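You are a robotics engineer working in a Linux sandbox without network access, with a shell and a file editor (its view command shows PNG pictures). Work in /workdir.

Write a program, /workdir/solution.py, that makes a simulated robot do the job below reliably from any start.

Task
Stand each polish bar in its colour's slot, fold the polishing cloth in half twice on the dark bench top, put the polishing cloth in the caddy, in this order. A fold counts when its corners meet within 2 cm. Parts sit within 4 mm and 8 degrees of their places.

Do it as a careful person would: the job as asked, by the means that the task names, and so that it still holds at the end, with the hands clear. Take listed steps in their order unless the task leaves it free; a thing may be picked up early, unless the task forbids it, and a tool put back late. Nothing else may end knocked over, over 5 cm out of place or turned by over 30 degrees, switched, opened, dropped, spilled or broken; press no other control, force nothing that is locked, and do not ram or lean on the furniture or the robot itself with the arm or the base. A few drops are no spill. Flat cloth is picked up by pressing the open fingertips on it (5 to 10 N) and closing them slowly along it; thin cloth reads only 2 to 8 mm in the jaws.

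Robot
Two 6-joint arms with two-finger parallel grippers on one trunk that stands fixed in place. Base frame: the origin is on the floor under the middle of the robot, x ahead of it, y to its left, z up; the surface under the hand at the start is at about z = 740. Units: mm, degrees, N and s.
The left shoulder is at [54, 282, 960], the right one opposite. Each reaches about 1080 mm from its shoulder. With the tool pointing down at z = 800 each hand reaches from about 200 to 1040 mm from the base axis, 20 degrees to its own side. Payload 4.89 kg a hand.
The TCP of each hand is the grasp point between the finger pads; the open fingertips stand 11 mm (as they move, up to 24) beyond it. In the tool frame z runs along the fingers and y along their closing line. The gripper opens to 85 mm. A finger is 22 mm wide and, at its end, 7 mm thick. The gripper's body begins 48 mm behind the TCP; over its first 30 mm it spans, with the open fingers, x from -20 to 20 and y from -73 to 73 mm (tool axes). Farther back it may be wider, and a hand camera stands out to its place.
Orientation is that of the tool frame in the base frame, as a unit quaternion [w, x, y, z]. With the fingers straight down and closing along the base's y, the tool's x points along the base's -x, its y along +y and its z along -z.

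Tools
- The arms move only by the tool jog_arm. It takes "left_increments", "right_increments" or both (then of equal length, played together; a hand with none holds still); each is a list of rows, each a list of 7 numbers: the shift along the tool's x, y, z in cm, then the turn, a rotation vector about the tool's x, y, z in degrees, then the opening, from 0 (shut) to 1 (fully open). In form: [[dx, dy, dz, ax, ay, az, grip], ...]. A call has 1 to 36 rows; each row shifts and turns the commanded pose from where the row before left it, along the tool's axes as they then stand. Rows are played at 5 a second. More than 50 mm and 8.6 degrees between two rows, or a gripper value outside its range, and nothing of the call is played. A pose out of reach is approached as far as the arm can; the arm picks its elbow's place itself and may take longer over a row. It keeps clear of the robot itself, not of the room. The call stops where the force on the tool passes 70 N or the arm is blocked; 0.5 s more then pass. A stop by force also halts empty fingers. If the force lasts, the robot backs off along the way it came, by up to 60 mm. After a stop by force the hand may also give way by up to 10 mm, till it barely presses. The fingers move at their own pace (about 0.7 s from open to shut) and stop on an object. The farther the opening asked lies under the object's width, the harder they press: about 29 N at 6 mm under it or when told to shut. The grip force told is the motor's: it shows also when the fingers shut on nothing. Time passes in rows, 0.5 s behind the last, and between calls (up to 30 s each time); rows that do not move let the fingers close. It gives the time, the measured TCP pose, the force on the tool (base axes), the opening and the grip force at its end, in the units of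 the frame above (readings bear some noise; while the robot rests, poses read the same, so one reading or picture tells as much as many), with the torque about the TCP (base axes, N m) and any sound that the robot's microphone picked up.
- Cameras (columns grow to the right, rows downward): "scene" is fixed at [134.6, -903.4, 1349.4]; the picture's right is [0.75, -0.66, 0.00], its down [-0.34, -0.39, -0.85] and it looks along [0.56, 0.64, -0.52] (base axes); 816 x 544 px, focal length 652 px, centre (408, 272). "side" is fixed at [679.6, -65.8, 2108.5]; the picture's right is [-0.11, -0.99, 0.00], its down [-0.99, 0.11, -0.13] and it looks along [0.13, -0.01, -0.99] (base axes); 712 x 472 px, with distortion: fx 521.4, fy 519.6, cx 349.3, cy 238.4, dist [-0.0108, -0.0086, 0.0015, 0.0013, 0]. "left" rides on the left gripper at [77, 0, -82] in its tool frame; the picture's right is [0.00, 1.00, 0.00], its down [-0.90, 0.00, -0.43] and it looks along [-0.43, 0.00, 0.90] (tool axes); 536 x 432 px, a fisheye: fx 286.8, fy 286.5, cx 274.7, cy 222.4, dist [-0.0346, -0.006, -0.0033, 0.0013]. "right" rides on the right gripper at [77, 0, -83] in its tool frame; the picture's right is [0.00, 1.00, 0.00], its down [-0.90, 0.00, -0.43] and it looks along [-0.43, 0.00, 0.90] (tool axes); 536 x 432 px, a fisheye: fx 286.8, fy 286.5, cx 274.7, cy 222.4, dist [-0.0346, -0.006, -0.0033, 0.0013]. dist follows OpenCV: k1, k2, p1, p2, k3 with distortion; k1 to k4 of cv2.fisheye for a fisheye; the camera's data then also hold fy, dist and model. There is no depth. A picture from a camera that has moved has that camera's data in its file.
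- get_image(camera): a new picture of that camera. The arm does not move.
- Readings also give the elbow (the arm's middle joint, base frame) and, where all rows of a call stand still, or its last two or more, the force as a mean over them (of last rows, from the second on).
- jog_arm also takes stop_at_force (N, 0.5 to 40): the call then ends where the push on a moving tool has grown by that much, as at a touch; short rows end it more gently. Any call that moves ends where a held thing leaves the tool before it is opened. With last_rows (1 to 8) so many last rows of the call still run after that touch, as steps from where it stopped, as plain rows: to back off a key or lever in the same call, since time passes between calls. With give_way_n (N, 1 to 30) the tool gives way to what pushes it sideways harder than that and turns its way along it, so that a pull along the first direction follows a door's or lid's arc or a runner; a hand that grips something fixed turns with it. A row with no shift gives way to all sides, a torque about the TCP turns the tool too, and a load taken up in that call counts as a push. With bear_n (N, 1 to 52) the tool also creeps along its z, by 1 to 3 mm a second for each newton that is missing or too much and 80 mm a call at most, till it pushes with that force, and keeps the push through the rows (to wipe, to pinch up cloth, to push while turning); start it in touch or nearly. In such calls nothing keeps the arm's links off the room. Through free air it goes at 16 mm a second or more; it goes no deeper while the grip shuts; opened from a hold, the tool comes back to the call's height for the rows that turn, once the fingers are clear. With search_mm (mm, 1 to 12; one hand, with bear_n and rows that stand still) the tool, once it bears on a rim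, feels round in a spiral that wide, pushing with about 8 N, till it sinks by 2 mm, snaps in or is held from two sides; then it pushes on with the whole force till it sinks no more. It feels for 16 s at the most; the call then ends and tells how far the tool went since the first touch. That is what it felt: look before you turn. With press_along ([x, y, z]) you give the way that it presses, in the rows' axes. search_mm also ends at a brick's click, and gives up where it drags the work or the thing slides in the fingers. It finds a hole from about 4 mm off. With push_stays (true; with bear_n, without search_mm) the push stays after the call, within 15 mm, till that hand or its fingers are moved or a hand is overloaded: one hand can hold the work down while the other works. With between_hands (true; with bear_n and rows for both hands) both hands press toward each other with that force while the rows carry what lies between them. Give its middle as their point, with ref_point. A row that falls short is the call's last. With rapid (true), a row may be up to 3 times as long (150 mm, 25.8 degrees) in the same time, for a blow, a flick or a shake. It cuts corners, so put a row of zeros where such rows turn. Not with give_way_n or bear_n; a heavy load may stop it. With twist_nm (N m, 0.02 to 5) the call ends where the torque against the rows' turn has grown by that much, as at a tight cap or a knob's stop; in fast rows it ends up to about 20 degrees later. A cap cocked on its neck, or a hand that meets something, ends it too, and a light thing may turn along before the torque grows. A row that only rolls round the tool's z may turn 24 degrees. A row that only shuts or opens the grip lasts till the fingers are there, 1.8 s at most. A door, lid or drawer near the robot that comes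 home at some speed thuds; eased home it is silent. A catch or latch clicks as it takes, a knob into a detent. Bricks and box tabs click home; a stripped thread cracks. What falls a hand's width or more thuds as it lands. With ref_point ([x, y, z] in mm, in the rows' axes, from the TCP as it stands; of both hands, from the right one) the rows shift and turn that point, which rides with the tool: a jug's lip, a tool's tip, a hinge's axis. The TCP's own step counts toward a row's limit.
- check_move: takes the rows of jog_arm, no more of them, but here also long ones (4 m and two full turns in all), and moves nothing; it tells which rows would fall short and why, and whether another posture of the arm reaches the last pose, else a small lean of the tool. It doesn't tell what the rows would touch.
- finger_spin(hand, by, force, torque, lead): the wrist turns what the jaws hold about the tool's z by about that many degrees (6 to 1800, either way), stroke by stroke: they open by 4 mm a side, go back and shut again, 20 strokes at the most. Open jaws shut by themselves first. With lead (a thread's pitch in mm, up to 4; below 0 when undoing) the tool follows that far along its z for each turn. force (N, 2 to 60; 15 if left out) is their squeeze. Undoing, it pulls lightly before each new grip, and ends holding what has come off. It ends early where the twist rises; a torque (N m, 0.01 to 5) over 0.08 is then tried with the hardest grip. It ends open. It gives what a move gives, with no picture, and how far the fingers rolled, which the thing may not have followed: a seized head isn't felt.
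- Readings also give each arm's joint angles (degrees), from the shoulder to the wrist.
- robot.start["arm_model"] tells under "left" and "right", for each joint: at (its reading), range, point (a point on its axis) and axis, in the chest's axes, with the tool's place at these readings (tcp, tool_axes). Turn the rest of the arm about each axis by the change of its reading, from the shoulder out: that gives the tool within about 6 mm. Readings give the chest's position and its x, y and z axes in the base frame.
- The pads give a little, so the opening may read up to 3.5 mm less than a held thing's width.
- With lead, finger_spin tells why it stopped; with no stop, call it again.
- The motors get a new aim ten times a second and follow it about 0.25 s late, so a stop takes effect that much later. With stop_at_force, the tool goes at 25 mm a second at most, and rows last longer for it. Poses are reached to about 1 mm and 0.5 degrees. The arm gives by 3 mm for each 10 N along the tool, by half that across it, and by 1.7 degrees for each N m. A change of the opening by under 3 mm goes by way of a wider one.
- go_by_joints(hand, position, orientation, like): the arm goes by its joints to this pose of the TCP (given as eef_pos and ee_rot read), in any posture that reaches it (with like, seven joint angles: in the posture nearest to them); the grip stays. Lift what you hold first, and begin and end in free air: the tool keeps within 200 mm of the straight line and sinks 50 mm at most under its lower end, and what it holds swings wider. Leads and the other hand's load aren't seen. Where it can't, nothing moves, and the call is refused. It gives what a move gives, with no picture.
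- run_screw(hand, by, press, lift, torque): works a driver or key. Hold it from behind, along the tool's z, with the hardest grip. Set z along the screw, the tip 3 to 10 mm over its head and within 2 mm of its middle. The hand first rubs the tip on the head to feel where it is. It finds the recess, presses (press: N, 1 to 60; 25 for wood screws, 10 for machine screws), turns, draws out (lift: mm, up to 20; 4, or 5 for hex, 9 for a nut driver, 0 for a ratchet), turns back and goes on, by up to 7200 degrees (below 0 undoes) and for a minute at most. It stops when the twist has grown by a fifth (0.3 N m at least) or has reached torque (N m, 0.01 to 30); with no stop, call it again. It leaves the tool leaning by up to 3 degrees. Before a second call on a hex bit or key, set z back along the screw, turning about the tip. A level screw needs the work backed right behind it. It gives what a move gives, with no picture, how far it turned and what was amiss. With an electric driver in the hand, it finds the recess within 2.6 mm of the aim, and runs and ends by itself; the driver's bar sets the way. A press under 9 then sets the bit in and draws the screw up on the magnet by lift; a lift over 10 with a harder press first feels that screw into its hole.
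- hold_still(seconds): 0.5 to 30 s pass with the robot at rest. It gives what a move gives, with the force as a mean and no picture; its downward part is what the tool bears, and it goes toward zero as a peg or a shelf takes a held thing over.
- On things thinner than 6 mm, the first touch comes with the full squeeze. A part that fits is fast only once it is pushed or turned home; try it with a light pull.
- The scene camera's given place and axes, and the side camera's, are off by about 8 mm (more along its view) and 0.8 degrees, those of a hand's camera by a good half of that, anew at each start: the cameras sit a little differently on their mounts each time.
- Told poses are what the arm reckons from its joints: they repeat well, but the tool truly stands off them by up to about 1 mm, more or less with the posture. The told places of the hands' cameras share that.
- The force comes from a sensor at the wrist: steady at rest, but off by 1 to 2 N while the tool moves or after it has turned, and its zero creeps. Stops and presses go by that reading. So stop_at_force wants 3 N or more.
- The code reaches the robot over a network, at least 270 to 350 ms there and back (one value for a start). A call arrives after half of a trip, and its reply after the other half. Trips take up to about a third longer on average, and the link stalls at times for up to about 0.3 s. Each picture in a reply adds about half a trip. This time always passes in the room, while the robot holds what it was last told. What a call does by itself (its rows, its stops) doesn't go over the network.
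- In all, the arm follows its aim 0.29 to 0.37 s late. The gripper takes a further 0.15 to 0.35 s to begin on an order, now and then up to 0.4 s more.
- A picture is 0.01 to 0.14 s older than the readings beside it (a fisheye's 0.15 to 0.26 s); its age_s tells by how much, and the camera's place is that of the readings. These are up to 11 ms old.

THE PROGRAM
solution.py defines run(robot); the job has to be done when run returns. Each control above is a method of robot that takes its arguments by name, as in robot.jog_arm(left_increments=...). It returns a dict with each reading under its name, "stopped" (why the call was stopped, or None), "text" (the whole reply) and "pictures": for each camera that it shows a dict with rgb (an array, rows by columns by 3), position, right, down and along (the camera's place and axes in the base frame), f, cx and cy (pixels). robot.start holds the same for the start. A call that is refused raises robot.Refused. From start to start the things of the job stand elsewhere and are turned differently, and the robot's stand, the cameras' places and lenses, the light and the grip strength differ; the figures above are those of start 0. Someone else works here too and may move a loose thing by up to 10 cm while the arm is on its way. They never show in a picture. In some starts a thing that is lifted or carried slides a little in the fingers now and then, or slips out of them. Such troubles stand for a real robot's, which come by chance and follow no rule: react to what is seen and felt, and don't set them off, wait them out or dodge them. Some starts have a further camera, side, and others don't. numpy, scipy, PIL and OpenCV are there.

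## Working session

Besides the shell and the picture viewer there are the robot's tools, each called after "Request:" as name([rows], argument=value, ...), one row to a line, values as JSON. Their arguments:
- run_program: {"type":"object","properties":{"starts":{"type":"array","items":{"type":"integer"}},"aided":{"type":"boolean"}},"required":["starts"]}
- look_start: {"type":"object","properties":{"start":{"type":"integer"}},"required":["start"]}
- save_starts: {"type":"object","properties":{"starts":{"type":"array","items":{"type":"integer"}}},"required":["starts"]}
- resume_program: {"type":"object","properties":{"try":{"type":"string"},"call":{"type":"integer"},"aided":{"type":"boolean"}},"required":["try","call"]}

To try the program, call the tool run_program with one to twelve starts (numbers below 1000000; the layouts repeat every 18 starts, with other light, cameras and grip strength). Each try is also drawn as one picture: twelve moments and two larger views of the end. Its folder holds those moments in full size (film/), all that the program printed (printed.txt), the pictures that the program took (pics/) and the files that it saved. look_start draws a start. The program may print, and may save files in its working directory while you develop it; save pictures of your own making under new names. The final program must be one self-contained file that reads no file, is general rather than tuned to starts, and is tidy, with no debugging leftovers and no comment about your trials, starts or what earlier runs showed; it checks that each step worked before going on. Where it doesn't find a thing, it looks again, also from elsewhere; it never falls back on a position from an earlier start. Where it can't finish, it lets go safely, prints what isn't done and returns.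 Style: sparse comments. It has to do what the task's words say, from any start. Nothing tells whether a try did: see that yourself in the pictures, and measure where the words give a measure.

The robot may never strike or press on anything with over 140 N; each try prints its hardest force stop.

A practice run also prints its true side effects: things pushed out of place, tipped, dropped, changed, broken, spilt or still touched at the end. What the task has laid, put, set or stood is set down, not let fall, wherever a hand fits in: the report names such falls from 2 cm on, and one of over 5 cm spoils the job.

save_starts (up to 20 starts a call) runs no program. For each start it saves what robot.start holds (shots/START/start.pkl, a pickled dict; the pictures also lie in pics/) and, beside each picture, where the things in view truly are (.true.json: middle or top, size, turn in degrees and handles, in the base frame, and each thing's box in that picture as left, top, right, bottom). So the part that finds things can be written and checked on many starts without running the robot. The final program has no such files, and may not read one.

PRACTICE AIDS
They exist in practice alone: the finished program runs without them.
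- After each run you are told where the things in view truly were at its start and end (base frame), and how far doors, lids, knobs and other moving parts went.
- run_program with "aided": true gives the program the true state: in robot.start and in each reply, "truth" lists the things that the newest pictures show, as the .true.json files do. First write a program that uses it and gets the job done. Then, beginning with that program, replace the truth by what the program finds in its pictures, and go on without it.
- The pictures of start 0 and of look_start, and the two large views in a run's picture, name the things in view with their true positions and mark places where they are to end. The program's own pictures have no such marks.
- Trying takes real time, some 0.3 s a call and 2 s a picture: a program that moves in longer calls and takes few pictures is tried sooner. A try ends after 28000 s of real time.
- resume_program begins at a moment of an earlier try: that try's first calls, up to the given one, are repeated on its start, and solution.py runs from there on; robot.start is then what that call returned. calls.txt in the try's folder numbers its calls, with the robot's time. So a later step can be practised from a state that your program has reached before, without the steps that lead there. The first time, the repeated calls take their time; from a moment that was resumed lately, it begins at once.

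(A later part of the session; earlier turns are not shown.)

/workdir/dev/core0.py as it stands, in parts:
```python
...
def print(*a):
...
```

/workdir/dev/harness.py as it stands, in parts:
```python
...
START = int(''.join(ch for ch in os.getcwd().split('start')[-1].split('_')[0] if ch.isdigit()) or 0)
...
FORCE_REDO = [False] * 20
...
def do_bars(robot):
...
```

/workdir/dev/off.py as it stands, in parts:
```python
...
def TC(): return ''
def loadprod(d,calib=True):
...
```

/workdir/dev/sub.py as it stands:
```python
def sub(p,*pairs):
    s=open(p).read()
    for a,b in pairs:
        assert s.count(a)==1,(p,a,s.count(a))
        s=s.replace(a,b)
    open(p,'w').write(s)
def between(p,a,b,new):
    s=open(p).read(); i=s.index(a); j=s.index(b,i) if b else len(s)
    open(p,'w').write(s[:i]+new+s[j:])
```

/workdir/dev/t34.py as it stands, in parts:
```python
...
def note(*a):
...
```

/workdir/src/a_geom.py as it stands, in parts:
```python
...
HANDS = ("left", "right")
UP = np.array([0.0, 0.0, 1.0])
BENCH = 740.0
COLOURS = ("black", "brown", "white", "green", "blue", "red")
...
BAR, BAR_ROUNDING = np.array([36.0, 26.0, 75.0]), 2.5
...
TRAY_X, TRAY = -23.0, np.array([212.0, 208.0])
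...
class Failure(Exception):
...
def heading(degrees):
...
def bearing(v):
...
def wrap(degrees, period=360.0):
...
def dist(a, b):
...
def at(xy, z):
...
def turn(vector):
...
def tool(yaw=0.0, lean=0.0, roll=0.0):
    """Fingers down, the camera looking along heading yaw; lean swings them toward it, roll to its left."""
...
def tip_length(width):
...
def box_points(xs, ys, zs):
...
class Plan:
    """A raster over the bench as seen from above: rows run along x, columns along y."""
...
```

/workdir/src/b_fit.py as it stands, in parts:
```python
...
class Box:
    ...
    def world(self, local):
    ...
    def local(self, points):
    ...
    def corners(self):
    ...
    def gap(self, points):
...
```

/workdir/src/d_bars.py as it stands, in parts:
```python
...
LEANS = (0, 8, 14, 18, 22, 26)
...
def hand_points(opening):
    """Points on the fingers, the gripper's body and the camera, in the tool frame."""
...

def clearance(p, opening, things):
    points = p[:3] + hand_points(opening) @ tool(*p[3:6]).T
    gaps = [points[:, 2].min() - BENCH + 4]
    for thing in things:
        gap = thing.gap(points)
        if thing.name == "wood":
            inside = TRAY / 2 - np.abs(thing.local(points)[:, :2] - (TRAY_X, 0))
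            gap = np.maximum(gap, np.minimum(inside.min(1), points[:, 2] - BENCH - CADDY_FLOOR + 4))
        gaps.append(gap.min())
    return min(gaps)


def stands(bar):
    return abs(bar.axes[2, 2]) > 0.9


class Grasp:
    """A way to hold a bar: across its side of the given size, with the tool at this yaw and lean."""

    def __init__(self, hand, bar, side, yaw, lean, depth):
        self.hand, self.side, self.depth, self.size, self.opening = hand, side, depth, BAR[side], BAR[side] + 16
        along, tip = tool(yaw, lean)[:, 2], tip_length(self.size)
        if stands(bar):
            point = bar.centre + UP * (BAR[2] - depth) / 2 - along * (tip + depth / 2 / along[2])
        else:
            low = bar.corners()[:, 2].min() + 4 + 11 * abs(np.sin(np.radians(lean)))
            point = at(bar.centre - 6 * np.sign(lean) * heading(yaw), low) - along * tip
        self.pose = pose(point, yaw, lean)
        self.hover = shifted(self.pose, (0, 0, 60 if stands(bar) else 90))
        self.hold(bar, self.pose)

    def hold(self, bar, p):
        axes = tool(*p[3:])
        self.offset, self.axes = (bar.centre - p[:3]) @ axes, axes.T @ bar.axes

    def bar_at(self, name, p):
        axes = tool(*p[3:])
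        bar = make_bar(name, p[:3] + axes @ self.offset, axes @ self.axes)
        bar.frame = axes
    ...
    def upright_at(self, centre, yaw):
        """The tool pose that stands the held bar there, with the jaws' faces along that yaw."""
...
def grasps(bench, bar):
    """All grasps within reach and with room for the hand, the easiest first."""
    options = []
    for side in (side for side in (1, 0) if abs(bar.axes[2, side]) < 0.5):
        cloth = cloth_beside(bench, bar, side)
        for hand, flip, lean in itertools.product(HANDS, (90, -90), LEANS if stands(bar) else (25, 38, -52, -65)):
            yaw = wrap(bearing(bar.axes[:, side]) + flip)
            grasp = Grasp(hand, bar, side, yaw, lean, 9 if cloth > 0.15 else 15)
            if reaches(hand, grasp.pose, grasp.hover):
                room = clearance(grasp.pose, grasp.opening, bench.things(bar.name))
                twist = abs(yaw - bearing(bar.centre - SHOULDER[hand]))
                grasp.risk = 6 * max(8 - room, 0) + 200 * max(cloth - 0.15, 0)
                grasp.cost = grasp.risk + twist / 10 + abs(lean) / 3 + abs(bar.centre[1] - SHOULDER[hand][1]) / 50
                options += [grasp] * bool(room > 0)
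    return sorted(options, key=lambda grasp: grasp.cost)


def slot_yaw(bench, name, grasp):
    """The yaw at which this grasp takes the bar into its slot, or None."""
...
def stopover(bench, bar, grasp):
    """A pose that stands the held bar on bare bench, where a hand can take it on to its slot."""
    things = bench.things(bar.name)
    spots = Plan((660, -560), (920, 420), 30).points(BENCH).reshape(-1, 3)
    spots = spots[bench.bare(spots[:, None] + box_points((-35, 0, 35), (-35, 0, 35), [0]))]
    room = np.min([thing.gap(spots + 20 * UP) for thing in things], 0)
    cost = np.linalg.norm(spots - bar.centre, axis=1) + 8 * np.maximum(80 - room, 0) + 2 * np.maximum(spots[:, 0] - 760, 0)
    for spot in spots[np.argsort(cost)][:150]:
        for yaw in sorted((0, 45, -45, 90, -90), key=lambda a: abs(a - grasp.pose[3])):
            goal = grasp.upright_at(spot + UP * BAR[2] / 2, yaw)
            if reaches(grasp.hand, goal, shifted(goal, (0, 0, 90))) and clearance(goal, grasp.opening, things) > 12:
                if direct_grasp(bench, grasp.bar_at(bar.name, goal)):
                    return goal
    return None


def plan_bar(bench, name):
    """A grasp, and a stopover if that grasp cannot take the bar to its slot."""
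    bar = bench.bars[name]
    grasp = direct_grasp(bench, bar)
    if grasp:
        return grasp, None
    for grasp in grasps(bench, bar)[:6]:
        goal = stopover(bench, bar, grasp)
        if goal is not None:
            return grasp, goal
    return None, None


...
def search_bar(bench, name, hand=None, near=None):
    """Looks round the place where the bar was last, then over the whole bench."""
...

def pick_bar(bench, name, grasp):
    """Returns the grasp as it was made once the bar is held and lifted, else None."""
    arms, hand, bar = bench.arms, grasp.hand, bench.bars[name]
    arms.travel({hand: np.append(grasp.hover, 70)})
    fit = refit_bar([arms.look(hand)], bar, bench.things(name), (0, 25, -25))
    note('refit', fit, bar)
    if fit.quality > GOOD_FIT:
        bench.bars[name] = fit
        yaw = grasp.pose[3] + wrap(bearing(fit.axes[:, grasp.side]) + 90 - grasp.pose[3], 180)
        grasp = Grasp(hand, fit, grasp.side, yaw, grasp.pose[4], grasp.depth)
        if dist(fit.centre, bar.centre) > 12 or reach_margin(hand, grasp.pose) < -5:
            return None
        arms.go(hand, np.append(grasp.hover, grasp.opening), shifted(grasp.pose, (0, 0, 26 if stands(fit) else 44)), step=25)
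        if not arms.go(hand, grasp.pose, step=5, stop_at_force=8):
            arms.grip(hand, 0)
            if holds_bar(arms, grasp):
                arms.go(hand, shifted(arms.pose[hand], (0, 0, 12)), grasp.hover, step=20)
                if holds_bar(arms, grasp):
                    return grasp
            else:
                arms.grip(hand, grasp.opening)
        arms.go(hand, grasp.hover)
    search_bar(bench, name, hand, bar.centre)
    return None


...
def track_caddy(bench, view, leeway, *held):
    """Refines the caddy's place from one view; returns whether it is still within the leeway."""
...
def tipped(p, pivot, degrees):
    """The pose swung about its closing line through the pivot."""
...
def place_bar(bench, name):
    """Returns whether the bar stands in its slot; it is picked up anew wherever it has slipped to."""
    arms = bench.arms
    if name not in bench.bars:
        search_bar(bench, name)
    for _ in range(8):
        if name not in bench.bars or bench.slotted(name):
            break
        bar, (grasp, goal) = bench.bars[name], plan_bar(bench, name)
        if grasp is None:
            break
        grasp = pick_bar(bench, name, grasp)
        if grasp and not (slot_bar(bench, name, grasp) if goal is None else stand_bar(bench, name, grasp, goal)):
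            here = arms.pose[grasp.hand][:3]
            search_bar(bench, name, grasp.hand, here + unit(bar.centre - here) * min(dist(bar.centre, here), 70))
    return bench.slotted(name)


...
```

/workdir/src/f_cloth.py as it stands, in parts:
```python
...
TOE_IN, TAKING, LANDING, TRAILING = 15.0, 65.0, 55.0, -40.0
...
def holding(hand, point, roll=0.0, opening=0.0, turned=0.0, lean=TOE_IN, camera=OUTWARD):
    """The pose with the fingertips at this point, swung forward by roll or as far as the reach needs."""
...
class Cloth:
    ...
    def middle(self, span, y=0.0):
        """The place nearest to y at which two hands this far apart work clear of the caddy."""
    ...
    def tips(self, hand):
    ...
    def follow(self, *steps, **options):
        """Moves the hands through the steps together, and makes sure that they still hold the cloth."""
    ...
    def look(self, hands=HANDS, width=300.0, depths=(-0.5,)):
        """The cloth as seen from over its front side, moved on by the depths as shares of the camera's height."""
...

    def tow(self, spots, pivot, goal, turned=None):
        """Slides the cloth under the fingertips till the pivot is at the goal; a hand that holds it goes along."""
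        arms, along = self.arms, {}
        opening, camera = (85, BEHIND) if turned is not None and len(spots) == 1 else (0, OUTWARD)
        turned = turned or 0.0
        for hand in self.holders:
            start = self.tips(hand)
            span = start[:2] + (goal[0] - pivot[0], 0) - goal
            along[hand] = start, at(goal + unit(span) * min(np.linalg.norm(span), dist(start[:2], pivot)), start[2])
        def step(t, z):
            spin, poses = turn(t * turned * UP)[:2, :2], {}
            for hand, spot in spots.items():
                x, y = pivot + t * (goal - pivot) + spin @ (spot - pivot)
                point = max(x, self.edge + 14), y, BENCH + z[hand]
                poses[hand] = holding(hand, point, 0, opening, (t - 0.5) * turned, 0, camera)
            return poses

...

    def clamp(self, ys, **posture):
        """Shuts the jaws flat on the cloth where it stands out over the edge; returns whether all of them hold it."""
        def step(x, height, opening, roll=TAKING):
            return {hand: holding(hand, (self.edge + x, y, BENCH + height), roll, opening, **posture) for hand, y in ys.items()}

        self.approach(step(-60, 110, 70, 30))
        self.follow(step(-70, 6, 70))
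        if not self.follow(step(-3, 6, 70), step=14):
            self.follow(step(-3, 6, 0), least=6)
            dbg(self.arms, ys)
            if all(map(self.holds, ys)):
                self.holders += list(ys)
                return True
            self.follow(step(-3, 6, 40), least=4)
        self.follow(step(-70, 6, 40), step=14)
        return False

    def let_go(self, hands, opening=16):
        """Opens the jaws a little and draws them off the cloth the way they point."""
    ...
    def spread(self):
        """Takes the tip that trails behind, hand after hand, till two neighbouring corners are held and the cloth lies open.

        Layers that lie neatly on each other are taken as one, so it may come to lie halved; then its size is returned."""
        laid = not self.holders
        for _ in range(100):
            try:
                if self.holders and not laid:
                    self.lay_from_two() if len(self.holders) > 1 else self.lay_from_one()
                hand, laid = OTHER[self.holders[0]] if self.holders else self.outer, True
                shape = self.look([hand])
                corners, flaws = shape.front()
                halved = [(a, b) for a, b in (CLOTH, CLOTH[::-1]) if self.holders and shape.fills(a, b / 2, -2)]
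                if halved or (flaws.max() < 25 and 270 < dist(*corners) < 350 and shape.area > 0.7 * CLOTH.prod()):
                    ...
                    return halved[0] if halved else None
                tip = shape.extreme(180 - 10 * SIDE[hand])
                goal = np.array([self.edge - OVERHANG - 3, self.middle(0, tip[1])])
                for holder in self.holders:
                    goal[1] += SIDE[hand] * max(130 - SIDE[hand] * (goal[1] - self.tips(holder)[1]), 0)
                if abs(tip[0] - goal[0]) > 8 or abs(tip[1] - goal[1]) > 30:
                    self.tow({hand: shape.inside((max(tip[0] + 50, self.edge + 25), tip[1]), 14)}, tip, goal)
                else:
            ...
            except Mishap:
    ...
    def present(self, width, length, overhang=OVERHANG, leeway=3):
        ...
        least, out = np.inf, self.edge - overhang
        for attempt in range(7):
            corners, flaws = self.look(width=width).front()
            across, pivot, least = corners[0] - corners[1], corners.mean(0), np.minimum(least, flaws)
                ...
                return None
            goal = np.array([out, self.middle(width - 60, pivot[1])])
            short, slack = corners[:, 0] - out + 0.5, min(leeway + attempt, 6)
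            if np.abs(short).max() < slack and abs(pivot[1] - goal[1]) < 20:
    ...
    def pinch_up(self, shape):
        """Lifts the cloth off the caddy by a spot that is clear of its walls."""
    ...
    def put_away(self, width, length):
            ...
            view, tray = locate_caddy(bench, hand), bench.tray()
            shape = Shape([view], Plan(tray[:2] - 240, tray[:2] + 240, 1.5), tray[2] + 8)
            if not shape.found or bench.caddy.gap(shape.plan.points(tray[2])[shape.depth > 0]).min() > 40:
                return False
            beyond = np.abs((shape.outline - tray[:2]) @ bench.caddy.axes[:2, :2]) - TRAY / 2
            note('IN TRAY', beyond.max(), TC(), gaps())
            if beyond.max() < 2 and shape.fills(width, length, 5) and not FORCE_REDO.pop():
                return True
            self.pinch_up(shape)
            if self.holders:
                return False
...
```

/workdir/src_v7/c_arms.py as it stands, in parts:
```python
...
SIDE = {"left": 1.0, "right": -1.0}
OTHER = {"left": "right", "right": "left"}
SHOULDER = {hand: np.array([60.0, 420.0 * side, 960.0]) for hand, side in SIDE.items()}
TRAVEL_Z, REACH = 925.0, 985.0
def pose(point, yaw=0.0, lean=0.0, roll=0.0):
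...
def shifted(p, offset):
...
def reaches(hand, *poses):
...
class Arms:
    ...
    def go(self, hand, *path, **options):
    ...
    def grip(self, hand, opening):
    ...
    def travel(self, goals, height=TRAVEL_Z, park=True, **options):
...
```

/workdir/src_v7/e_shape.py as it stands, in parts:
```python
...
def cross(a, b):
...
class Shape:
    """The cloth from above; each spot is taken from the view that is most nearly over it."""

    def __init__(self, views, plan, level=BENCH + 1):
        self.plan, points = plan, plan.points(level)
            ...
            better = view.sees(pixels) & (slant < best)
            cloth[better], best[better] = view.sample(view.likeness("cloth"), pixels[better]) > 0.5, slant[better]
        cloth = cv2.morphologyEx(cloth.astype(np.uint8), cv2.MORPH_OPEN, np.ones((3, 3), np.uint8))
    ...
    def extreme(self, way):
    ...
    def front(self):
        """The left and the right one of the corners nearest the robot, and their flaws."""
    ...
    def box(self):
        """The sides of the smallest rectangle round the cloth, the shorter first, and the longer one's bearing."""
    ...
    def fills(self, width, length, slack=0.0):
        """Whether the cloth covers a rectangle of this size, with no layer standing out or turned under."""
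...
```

View /workdir/dev/t.png

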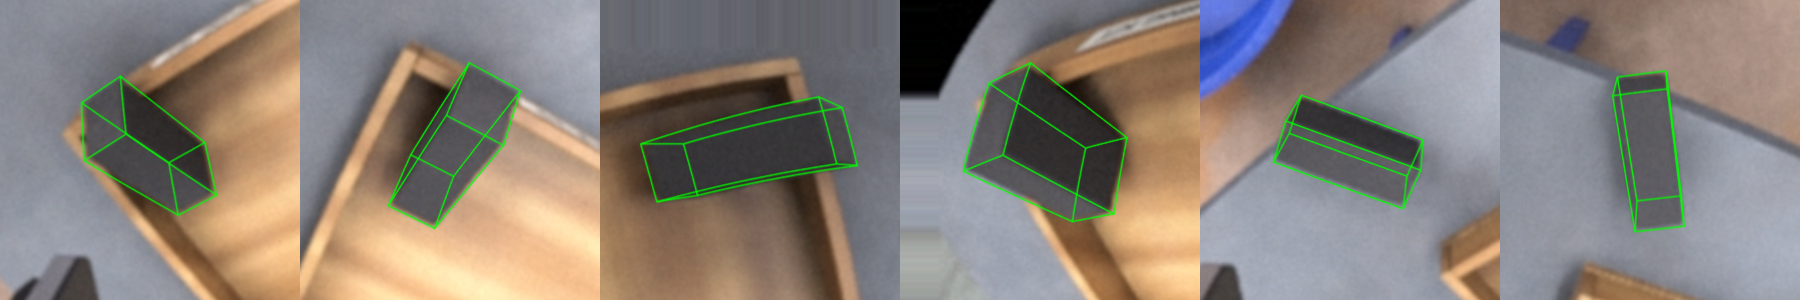

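```bash
cd /workdir; python3 - <<'P'
exec(open('dev/sub.py').read())
sub('src/d_bars.py',
('''    """A way to hold a bar: across its side of the given size, with the tool at this yaw and lean."""
''','''    """A way to hold a bar: across this side, with the tool at this yaw and lean and the fingertips this far below its top."""
'''),
('''            point = bar.centre + UP * (BAR[2] - depth) / 2 - along * (tip + depth / 2 / along[2])
        else:
            low = bar.corners()[:, 2].min() + 4 + 11 * abs(np.sin(np.radians(lean)))
''','''            up = bar.axes[:, 2] * np.sign(bar.axes[2, 2])
            point = bar.centre + up * (BAR[2] - depth) / 2 - along * (tip + depth / 2 / along[2])
        else:
            half = BAR[1 - side] / 2 / max(abs(bar.axes[2, 1 - side]), 0.7)
            low = bar.centre[2] + max(half - depth, 4 + 11 * abs(np.sin(np.radians(lean))) - half)
'''),
('''    def hold(self, bar, p):
        axes = tool(*p[3:])
        self.offset, self.axes = (bar.centre - p[:3]) @ axes, axes.T @ bar.axes
''','''    def hold(self, bar, p):
        """Notes how the bar sits in the jaws, which turn it square to their faces."""
        axes = tool(*p[3:])
        face = bar.axes[:, self.side] @ axes
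        square = turn(np.degrees(np.cross(face, (0, np.sign(face[1]), 0))))
        self.offset, self.axes = square @ ((bar.centre - p[:3]) @ axes), square @ axes.T @ bar.axes
'''),
('''        for hand, flip, lean in itertools.product(HANDS, (90, -90), LEANS if stands(bar) else (25, 38, -52, -65)):
            yaw = wrap(bearing(bar.axes[:, side]) + flip)
            grasp = Grasp(hand, bar, side, yaw, lean, 9 if cloth > 0.15 else 15)
''','''        leans, depths = (LEANS, [9 if cloth > 0.15 else 15]) if stands(bar) else ((5, 25, 38, -30, -52, -65), (36, 15))
        for hand, flip, lean, depth in itertools.product(HANDS, (90, -90), leans, depths):
            yaw = wrap(bearing(bar.axes[:, side]) + flip)
            grasp = Grasp(hand, bar, side, yaw, lean, depth)
'''),
('''                grasp.risk = 6 * max(8 - room, 0) + 200 * max(cloth - 0.15, 0)
''','''                grasp.risk = 6 * max(8 - room, 0) + 200 * max(cloth - 0.15, 0) + depths[0] - depth
'''),
('''                options += [grasp] * bool(room > 0)
''','''                options += [grasp] * bool(room > 0 and -70 < grasp.upright_at(bar.centre, yaw)[4] < 45)
'''),
('''def clearance(p, opening, things):
    points = p[:3] + hand_points(opening) @ tool(*p[3:6]).T
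    gaps = [points[:, 2].min() - BENCH + 4]
    for thing in things:
''','''def room_at(points, things):
    """How far the nearest of the points is from the things; the caddy's tray is hollow."""
    gaps = []
    for thing in things:
'''),
('''    return min(gaps)


def stands''','''    return min(gaps)


def clearance(p, opening, things):
    points = p[:3] + hand_points(opening) @ tool(*p[3:6]).T
    return min(points[:, 2].min() - BENCH + 4, room_at(points, things))


def stands'''),
('''    cost = np.linalg.norm(spots - bar.centre, axis=1) + 8 * np.maximum(80 - room, 0) + 2 * np.maximum(spots[:, 0] - 760, 0)
''','''    cost = np.linalg.norm(spots - bar.centre, axis=1) + 8 * np.maximum(80 - room, 0) + 2 * np.abs(spots[:, 0] - 750)
'''),
('''                arms.go(hand, shifted(arms.pose[hand], (0, 0, 12)), grasp.hover, step=20)
''','''                arms.go(hand, shifted(arms.pose[hand], (0, 0, 12)), lift_off(bench, name, grasp), step=20)
'''),
('''def pick_bar(bench, name, grasp):
''','''def lift_off(bench, name, grasp):
    """The pose to which the bar is lifted: away from the bench's edge, where there is room for that."""
    goal = shifted(grasp.hover, (np.clip(bench.edge + 120 - bench.bars[name].centre[0], 0, 70), 0, 0))
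    things, way = bench.things(name), np.linspace(grasp.pose, goal, 6)[2:]
    ends = box_points(*[np.linspace(-s / 2, s / 2, 3) for s in BAR])
    free = all(min(clearance(p, grasp.size, things), room_at(grasp.bar_at(name, p).world(ends), things)) > 9 for p in way)
    return goal if free and reaches(grasp.hand, goal) else grasp.hover


def nudge_bar(bench, name):
    """Draws a fallen bar by its top to where there is more room round it."""
    arms, bar, things = bench.arms, bench.bars[name], bench.things(name)

    def merit(way):
        path = [at(bar.centre + k * way, BENCH + 60) for k in (15, 30, 45, 60)]
        return sum(min(room_at(at(p, BENCH + 25)[None], things), 45) - 0.2 * abs(p[0] - 780) for p in path)

    way, hand = max(map(heading, range(0, 360, 15)), key=merit), HANDS[int(bar.centre[1] < 0)]
    top = bar.centre + UP * (BAR / 2 / np.maximum(np.abs(bar.axes[2]), 0.01)).min()
    turns = itertools.product(LEANS, bearing(top - SHOULDER[hand]) + np.array([0, 45, -45, 90, -90]))
    for touch in (pose(top - tip_length(0) * tool(yaw, lean)[:, 2], yaw, lean) for lean, yaw in turns):
        if reaches(hand, touch, shifted(touch, 50 * way), shifted(touch, 70 * UP)) and clearance(touch, 0, things) > 3:
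            arms.travel({hand: np.append(shifted(touch, 22 * UP), 0)}, step=32)
            arms.go(hand, shifted(touch, -4 * UP), step=5, stop_at_force=4)
            arms.go(hand, shifted(arms.pose[hand], 50 * way), step=2.5, bear_n=5)
            arms.go(hand, shifted(arms.pose[hand], 70 * UP), step=20)
            note('NUDGED', way)
            return search_bar(bench, name, hand, bar.centre + 40 * way)
    return False


def pick_bar(bench, name, grasp):
'''),
('''        if grasp is None:
            break
        grasp = pick_bar''','''        if grasp is None:
            if stands(bar) or not nudge_bar(bench, name):
                break
            continue
        grasp = pick_bar'''),
("    for _ in range(8):\n        if name not in","    for _ in range(10):\n        if name not in"),
("at(bar.centre + k * way, BENCH + 60) for k in (15, 30, 45, 60)]\n        return sum(min(room_at(at(p, BENCH + 25)[None], things), 45)","at(bar.centre + k * way, BENCH + 30) for k in (15, 30, 45, 60)]\n        return sum(min(room_at(p[None], things), 45)"),
)
P
sed -n '/^def room_at/,/^def stands/p' src/d_bars.py
```

```text
def room_at(points, things):
    """How far the nearest of the points is from the things; the caddy's tray is hollow."""
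    gaps = []
    for thing in things:
        gap = thing.gap(points)
        if thing.name == "wood":
            inside = TRAY / 2 - np.abs(thing.local(points)[:, :2] - (TRAY_X, 0))
            gap = np.maximum(gap, np.minimum(inside.min(1), points[:, 2] - BENCH - CADDY_FLOOR + 4))
        gaps.append(gap.min())
    return min(gaps)


def clearance(p, opening, things):
    points = p[:3] + hand_points(opening) @ tool(*p[3:6]).T
    return min(points[:, 2].min() - BENCH + 4, room_at(points, things))


def stands(bar):
```

```bash
cd /workdir; python3 - <<'P'
exec(open('dev/sub.py').read())
sub('src/d_bars.py',("grasps(bench, bar)[:6]","grasps(bench, bar)[:10]"))
sub('src/e_shape.py',
("level=BENCH + 1):","level=BENCH + 1, least=0.5):"),
("pixels[better]) > 0.5,","pixels[better]) > least,"))
sub('src/f_cloth.py',
("def tow(self, spots, pivot, goal, turned=None):","def tow(self, spots, pivot, goal, turned=None, pinning=None):"),
("x, y = pivot + t * (goal - pivot) + spin @ (spot - pivot)","x, y = spot if hand == pinning else pivot + t * (goal - pivot) + spin @ (spot - pivot)"),
('''    def clamp(self, ys, **posture):''','''    def brush(self, corners, flaws):
        """Strokes the worse corner outward, which unfolds a dog-ear, while the other hand pins the cloth."""
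        hand, corner = HANDS[flaws.argmax()], corners[flaws.argmax()]
        inward = heading(bearing(corners[0] - corners[1]) - 90 - 45 * SIDE[hand])[:2]
        start = corner + (30 + 2 * flaws.max()) * inward
        self.tow({hand: start, OTHER[hand]: start + 200 * inward}, start, corner - 20 * inward, pinning=OTHER[hand])
        self.near = corners.mean(0)

    def clamp(self, ys, **posture):'''),
('''                tip = shape.extreme(180 - 10 * SIDE[hand])
''','''                tip = shape.extreme(180 - 10 * SIDE[hand])
                if self.holders and dist(self.tips(OTHER[hand])[:2], tip) < 185:  # too short for two hands
                    self.follow({h: holding(h, at(self.tips(h), BENCH + 14), TRAILING) for h in self.holders}, step=14)
                    self.let_go(self.holders, 40)
                    continue
'''),
('''        for attempt in range(7):
            corners, flaws = self.look(width=width).front()''','''        for attempt in range(8):
            corners, flaws = self.look(width=width).front()'''),
('''            goal = np.array([out, self.middle(width - 60, pivot[1])])
''','''            if width > 220 and attempt < 2 and flaws.max() > 7.5 and corners[flaws.argmax(), 0] > self.edge:
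                self.brush(corners, flaws)
                continue
            goal = np.array([out, self.middle(width - 60, pivot[1])])
'''),
('''            shape = Shape([view], Plan(tray[:2] - 240, tray[:2] + 240, 1.5), tray[2] + 8)
            if not shape.found or bench.caddy.gap(shape.plan.points(tray[2])[shape.depth > 0]).min() > 40:
                return False
            beyond = np.abs((shape.outline - tray[:2]) @ bench.caddy.axes[:2, :2]) - TRAY / 2
            note('IN TRAY', beyond.max(), TC(), gaps())
            if beyond.max() < 2 and shape.fills(width, length, 5) and not FORCE_REDO.pop():
                return True
            self.pinch_up(shape)
''','''            plan = Plan(tray[:2] - 240, tray[:2] + 240, 1.5)
            shapes = [Shape([view], plan, tray[2] + 8, least) for least in (0.95, 0.75, 0.5)]  # wood in glare looks yellowish
            shapes = [shape for shape in shapes if shape.found]
            if not shapes or bench.caddy.gap(plan.points(tray[2])[shapes[0].depth > 0]).min() > 40:
                return False
            for shape in shapes:
                beyond = np.abs((shape.outline - tray[:2]) @ bench.caddy.axes[:2, :2]) - TRAY / 2
                note('IN TRAY', beyond.max(), TC(), gaps())
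                if beyond.max() < 2 and shape.fills(width, length, 5) and not FORCE_REDO.pop():
                    return True
            self.pinch_up(shapes[0])
'''))
P
cat > dev/t30.py <<'P'
exec(open('/workdir/dev/off.py').read())
for s in sys.argv[2:]:
    V,b=loadprod(f'{sys.argv[1]}_start{s}')
    for n,v in V.items():
        if n>200 and dist(v.tcp[:2],b.caddy.centre[:2]+(-25,0))<25:
            tray=b.tray(); track_caddy(b,v,12); o=[]
            for least in (.95,.75,.5):
                sh=Shape([v],Plan(tray[:2]-240,tray[:2]+240,1.5),tray[2]+8,least)
                if sh.found:
                    sides=np.array(sh.box()[0]); o.append((sides.round(1).tolist(),round(float(sh.area/sides.prod()),3),round(sh.area)))
                else: o.append(round(sh.area))
            print(s,n,o)
P
python3 dev/t30.py 029 2016 2017 2018
```

```text
2016 327 [0, 256, ([34.4, 141.9], 0.655, 3196)]
2016 362 [([148.6, 169.9], 0.955, 24102), ([150.3, 171.7], 0.952, 24574), ([168.3, 172.3], 0.869, 25199)]
2017 341 [0, 0, 0]
2017 367 [([146.9, 172.5], 0.944, 23930), ([148.3, 174.8], 0.945, 24487), ([148.5, 175.5], 0.96, 25016)]
2018 396 [0, 0, 0]
2018 430 [([147.0, 171.0], 0.949, 23860), ([148.4, 174.0], 0.947, 24448), ([149.7, 175.4], 0.945, 24836)]
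```

```bash
cd /workdir; python3 - <<'P'
exec(open('dev/sub.py').read())
between('src/f_cloth.py','''            shapes = [Shape([view], plan''','''            if self.holders:
                return False
        raise Failure("the cloth lies''','''            strict, lenient = (Shape([view], plan, tray[2] + 8, least) for least in (0.95, 0.65))  # wood in glare is yellowish
            if not strict.found or bench.caddy.gap(plan.points(tray[2])[strict.depth > 0]).min() > 40:
                return False
            for shape in (strict, lenient):
                beyond = np.abs((shape.outline - tray[:2]) @ bench.caddy.axes[:2, :2]) - TRAY / 2
                note('IN TRAY', beyond.max(), TC(), gaps())
                if beyond.max() < 2 and shape.fills(width, length, 3) and not FORCE_REDO.pop():
                    return True
            self.pinch_up(strict)
''')
P
cat > dev/m11.py <<'P'
_slot=slot_bar; DROPPED=set(); rng=np.random.default_rng(START); KINDS=list(rng.permutation(6))
def slot_bar(bench,name,grasp):
    if name in DROPPED: return _slot(bench,name,grasp)
    DROPPED.add(name); kind=KINDS[COLOURS.index(name)]; arms,hand,c=bench.arms,grasp.hand,bench.caddy
    yaw=slot_yaw(bench,name,grasp); u=rng.uniform; s=rng.choice([-1,1]); lean=0
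    if kind==0: p=c.world([-133+s*u(12,20),u(-85,85),18+38+u(5,25)])
    if kind==1: p=c.world([u(-100,40),rng.choice([-1,1])*108+s*u(9,14),18+38+u(5,25)])
    if kind==2: p=c.world([u(-70,20),s*u(86,89),-10+38+8]); lean=-35
    if kind==3: p=c.world([u(78,100),u(-80,80),18+47+38+u(8,20)])
    if kind==4:
        C=TC(); p=at(C[:,:2].mean(0)+u(-25,25,2)-(25,0),BENCH+45+38+20)
        if not reaches(hand,grasp.upright_at(p,bearing(p-SHOULDER[hand]))): p=c.world([u(-115,-95),s*u(75,95),150])
        else: yaw=bearing(p-SHOULDER[hand])
    if kind==5: p=c.world([u(-115,-95),s*u(75,95),150])
    g=grasp.upright_at(p,yaw)
    if lean: g=tipped(g,p,lean)
    bench.bars.pop(name)
    arms.travel({hand:shifted(g,(0,0,40))},height=TRAVEL_Z+15,step=32); arms.go(hand,g,step=10,stop_at_force=6)
    arms.grip(hand,grasp.size+12); arms.go(hand,shifted(arms.pose[hand],(0,0,60)))
    note('DROP',name,kind,c.local(p))
    return False
def main(robot):
    do_bars(robot)
P
sh dev/build.sh dev/m11.py
```

```text
(no output)
```

Request:
run_program(starts=[3000,3001,3002,3003,3004,3005], aided=true)

```text
start 3000: the program ran to its end; ended at 703 s after 340 calls; force stops 0; side effects: none; picture: runs/030_start3000/film.png
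truly, at the start (base frame, mm): black polish bar middle [697.0, -39.0, 777.0], turned 99.0 degrees; brown polish bar middle [877.0, 118.0, 777.0], turned -165.0 degrees; white polish bar middle [644.0, -233.0, 777.0], turned -18.0 degrees; green polish bar middle [769.0, 483.0, 777.0], turned 172.0 degrees; blue polish bar middle [763.0, 123.0, 777.0], turned 106.0 degrees; red polish bar middle [915.0, 187.0, 777.0], turned 103.0 degrees; polishing cloth middle [949.0, 301.0, 760.0], its own corners [[869.0, 365.0, 748.0], [929.0, 310.0, 741.0], [901.0, 261.0, 741.0], [1022.0, 372.0, 744.0]], 22% lying open; dark bench top top [945.0, 10.0, 740.0], turned -90.0 degrees; caddy top [821.0, -320.0, 748.0], turned -90.0 degrees; caddy middle [844.0, -320.0, 758.0], turned -90.0 degrees
truly, at the end (base frame, mm): black polish bar middle [954.0, -233.0, 785.0], turned 87.0 degrees; brown polish bar middle [953.0, -267.0, 785.0], turned 90.0 degrees; white polish bar middle [953.0, -303.0, 785.0], turned 90.0 degrees; green polish bar middle [953.0, -338.0, 785.0], turned -90.0 degrees; blue polish bar middle [954.0, -373.0, 785.0], turned -91.0 degrees; red polish bar middle [953.0, -408.0, 785.0], turned -90.0 degrees; polishing cloth middle [949.0, 301.0, 760.0], its own corners [[869.0, 365.0, 748.0], [929.0, 310.0, 741.0], [901.0, 261.0, 741.0], [1022.0, 372.0, 744.0]], 22% lying open; dark bench top top [945.0, 10.0, 740.0], turned -90.0 degrees; caddy top [821.0, -320.0, 748.0], turned -90.0 degrees; caddy middle [844.0, -320.0, 758.0], turned -90.0 degrees; leaflet middle [1128.0, -173.0, 873.0], turned -94.0 degrees

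start 3001: the program ran to its end; ended at 903 s after 456 calls; force stops 0; side effects: none; picture: runs/030_start3001/film.png
truly, at the start (base frame, mm): black polish bar middle [654.0, -347.0, 777.0], turned 107.0 degrees; brown polish bar middle [662.0, 201.0, 777.0], turned 0.0 degrees; white polish bar middle [660.0, -520.0, 777.0], turned -56.0 degrees; green polish bar middle [769.0, 39.0, 777.0], turned 169.0 degrees; blue polish bar middle [714.0, -203.0, 777.0], turned -42.0 degrees; red polish bar middle [836.0, -9.0, 777.0], turned 176.0 degrees; polishing cloth middle [931.0, 307.0, 758.0], its own corners [[859.0, 382.0, 751.0], [917.0, 319.0, 741.0], [893.0, 149.0, 757.0], [1050.0, 365.0, 741.0]], 31% lying open; dark bench top top [945.0, -90.0, 740.0], turned -90.0 degrees; caddy top [821.0, -420.0, 748.0], turned -90.0 degrees; caddy middle [844.0, -420.0, 758.0], turned -90.0 degrees
truly, at the end (base frame, mm): black polish bar middle [954.0, -332.0, 785.0], turned -91.0 degrees; brown polish bar middle [953.0, -368.0, 785.0], turned -90.0 degrees; white polish bar middle [953.0, -403.0, 785.0], turned -91.0 degrees; green polish bar middle [946.0, -343.0, 860.0], turned 90.0 degrees; blue polish bar middle [954.0, -473.0, 785.0], turned 90.0 degrees; red polish bar middle [952.0, -508.0, 785.0], turned 90.0 degrees; polishing cloth middle [931.0, 307.0, 758.0], its own corners [[859.0, 382.0, 751.0], [917.0, 319.0, 741.0], [893.0, 149.0, 757.0], [1050.0, 365.0, 741.0]], 31% lying open; dark bench top top [945.0, -90.0, 740.0], turned -90.0 degrees; caddy top [820.0, -420.0, 748.0], turned -90.0 degrees; caddy middle [843.0, -420.0, 758.0], turned -90.0 degrees; leaflet middle [1100.0, -271.0, 873.0], turned -89.0 degrees
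   ~~~~~~~^^^^^^^
  File "solution.py", line 1709, in do_bars
    place_bars(bench)
    ~~~~~~~~~~^^^^^^^
  File "solution.py", line 1083, in place_bars
    raise Failure("not in its slot: " + ", ".join(name for name in COLOURS if not bench.slotted(name)))
<run_path>.Failure: not in its slot: green

start 3002: the program ran to its end; ended at 590 s after 299 calls; force stops 0; side effects: none; picture: runs/030_start3002/film.png
truly, at the start (base frame, mm): black polish bar middle [670.0, -195.0, 777.0], turned -45.0 degrees; brown polish bar middle [813.0, 96.0, 777.0], turned -80.0 degrees; white polish bar middle [651.0, -481.0, 777.0], turned -87.0 degrees; green polish bar middle [721.0, 83.0, 777.0], turned -45.0 degrees; blue polish bar middle [669.0, 141.0, 777.0], turned 108.0 degrees; red polish bar middle [734.0, 244.0, 777.0], turned -100.0 degrees; polishing cloth middle [926.0, 305.0, 759.0], its own corners [[863.0, 397.0, 741.0], [907.0, 321.0, 742.0], [863.0, 197.0, 759.0], [1053.0, 346.0, 741.0]], 29% lying open; dark bench top top [945.0, 10.0, 740.0], turned -90.0 degrees; caddy top [821.0, -320.0, 748.0], turned -90.0 degrees; caddy middle [844.0, -320.0, 758.0], turned -90.0 degrees
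truly, at the end (base frame, mm): black polish bar middle [953.0, -234.0, 785.0], turned -91.0 degrees; brown polish bar middle [952.0, -269.0, 785.0], turned -89.0 degrees; white polish bar middle [952.0, -303.0, 785.0], turned 91.0 degrees; green polish bar middle [952.0, -338.0, 785.0], turned -88.0 degrees; blue polish bar middle [952.0, -373.0, 785.0], turned -90.0 degrees; red polish bar middle [952.0, -409.0, 785.0], turned -90.0 degrees; polishing cloth middle [926.0, 305.0, 759.0], its own corners [[863.0, 397.0, 741.0], [907.0, 321.0, 742.0], [863.0, 197.0, 759.0], [1053.0, 346.0, 741.0]], 29% lying open; dark bench top top [945.0, 10.0, 740.0], turned -90.0 degrees; caddy top [819.0, -320.0, 748.0], turned -90.0 degrees; caddy middle [842.0, -320.0, 758.0], turned -90.0 degrees; leaflet middle [1114.0, -257.0, 873.0], turned -85.0 degrees

start 3003: the program ran to its end; ended at 2171 s after 1045 calls; force stops 1, the hardest at 92 N; side effects: none; picture: runs/030_start3003/film.png
truly, at the start (base frame, mm): black polish bar middle [743.0, -25.0, 777.0], turned 30.0 degrees; brown polish bar middle [900.0, 209.0, 777.0], turned -39.0 degrees; white polish bar middle [725.0, -234.0, 777.0], turned 171.0 degrees; green polish bar middle [709.0, 146.0, 777.0], turned 23.0 degrees; blue polish bar middle [851.0, -2.0, 777.0], turned 164.0 degrees; red polish bar middle [881.0, 444.0, 777.0], turned -77.0 degrees; polishing cloth middle [978.0, 291.0, 759.0], its own corners [[883.0, 321.0, 748.0], [952.0, 287.0, 741.0], [949.0, 213.0, 741.0], [1045.0, 376.0, 741.0]], 23% lying open; dark bench top top [995.0, 10.0, 740.0], turned -90.0 degrees; caddy top [871.0, -320.0, 748.0], turned -90.0 degrees; caddy middle [894.0, -320.0, 758.0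], turned -90.0 degrees
truly, at the end (base frame, mm): black polish bar middle [1004.0, -234.0, 785.0], turned -91.0 degrees; brown polish bar middle [1003.0, -268.0, 785.0], turned -91.0 degrees; white polish bar middle [794.0, -263.0, 761.0], turned 6.0 degrees; green polish bar middle [1002.0, -338.0, 785.0], turned -91.0 degrees; blue polish bar middle [1001.0, -373.0, 785.0], turned 90.0 degrees; red polish bar middle [1002.0, -408.0, 785.0], turned -90.0 degrees; polishing cloth middle [978.0, 291.0, 759.0], its own corners [[883.0, 321.0, 748.0], [952.0, 287.0, 741.0], [949.0, 213.0, 741.0], [1045.0, 376.0, 741.0]], 23% lying open; dark bench top top [995.0, 10.0, 740.0], turned -90.0 degrees; caddy top [869.0, -320.0, 748.0], turned -90.0 degrees; caddy middle [892.0, -320.0, 758.0], turned -90.0 degrees; leaflet middle [1228.0, -305.0, 873.0], turned -91.0 degrees
   ~~~~~~~^^^^^^^
  File "solution.py", line 1709, in do_bars
    place_bars(bench)
    ~~~~~~~~~~^^^^^^^
  File "solution.py", line 1083, in place_bars
    raise Failure("not in its slot: " + ", ".join(name for name in COLOURS if not bench.slotted(name)))
<run_path>.Failure: not in its slot: white

start 3004: the program ran to its end; ended at 1246 s after 572 calls; force stops 0; side effects: none; picture: runs/030_start3004/film.png
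truly, at the start (base frame, mm): black polish bar middle [776.0, -475.0, 777.0], turned -166.0 degrees; brown polish bar middle [864.0, 198.0, 777.0], turned -122.0 degrees; white polish bar middle [833.0, -171.0, 777.0], turned 80.0 degrees; green polish bar middle [693.0, 261.0, 777.0], turned -17.0 degrees; blue polish bar middle [788.0, -5.0, 777.0], turned 3.0 degrees; red polish bar middle [936.0, 135.0, 777.0], turned 48.0 degrees; polishing cloth middle [894.0, 278.0, 762.0], its own corners [[834.0, 371.0, 741.0], [872.0, 290.0, 742.0], [862.0, 252.0, 773.0], [1020.0, 308.0, 741.0]], 25% lying open; dark bench top top [945.0, 10.0, 740.0], turned -90.0 degrees; caddy top [821.0, -320.0, 748.0], turned -90.0 degrees; caddy middle [844.0, -320.0, 758.0], turned -90.0 degrees
truly, at the end (base frame, mm): black polish bar middle [955.0, -233.0, 785.0], turned -91.0 degrees; brown polish bar middle [954.0, -267.0, 785.0], turned -90.0 degrees; white polish bar middle [954.0, -302.0, 785.0], turned 90.0 degrees; green polish bar middle [953.0, -338.0, 785.0], turned -90.0 degrees; blue polish bar middle [954.0, -373.0, 785.0], turned 90.0 degrees; red polish bar middle [954.0, -408.0, 785.0], turned 90.0 degrees; polishing cloth middle [893.0, 273.0, 758.0], its own corners [[834.0, 371.0, 741.0], [872.0, 290.0, 742.0], [857.0, 224.0, 767.0], [1020.0, 308.0, 741.0]], 29% lying open; dark bench top top [945.0, 10.0, 740.0], turned -90.0 degrees; caddy top [821.0, -319.0, 748.0], turned -90.0 degrees; caddy middle [844.0, -319.0, 758.0], turned -90.0 degrees; leaflet middle [1131.0, -207.0, 873.0], turned -100.0 degrees

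start 3005: the program ran to its end; ended at 551 s after 272 calls; force stops 0; side effects: none; picture: runs/030_start3005/film.png
truly, at the start (base frame, mm): black polish bar middle [657.0, 81.0, 777.0], turned 55.0 degrees; brown polish bar middle [682.0, 303.0, 777.0], turned -94.0 degrees; white polish bar middle [661.0, -264.0, 777.0], turned -70.0 degrees; green polish bar middle [751.0, 238.0, 777.0], turned -61.0 degrees; blue polish bar middle [765.0, -81.0, 777.0], turned -67.0 degrees; red polish bar middle [614.0, 159.0, 777.0], turned 168.0 degrees; polishing cloth middle [901.0, 361.0, 761.0], its own corners [[831.0, 440.0, 747.0], [873.0, 379.0, 741.0], [844.0, 324.0, 745.0], [1057.0, 374.0, 741.0]], 27% lying open; dark bench top top [945.0, 60.0, 740.0], turned -90.0 degrees; caddy top [821.0, -270.0, 748.0], turned -90.0 degrees; caddy middle [844.0, -270.0, 758.0], turned -90.0 degrees
truly, at the end (base frame, mm): black polish bar middle [955.0, -183.0, 785.0], turned 90.0 degrees; brown polish bar middle [955.0, -218.0, 785.0], turned -90.0 degrees; white polish bar middle [954.0, -252.0, 785.0], turned -90.0 degrees; green polish bar middle [954.0, -289.0, 785.0], turned -90.0 degrees; blue polish bar middle [954.0, -324.0, 785.0], turned 90.0 degrees; red polish bar middle [953.0, -358.0, 785.0], turned -91.0 degrees; polishing cloth middle [901.0, 361.0, 761.0], its own corners [[831.0, 440.0, 747.0], [873.0, 379.0, 741.0], [844.0, 324.0, 745.0], [1057.0, 374.0, 741.0]], 27% lying open; dark bench top top [945.0, 60.0, 740.0], turned -90.0 degrees; caddy top [821.0, -270.0, 748.0], turned -90.0 degrees; caddy middle [844.0, -270.0, 758.0], turned -90.0 degrees; leaflet middle [1170.0, -237.0, 873.0], turned -91.0 degrees
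```

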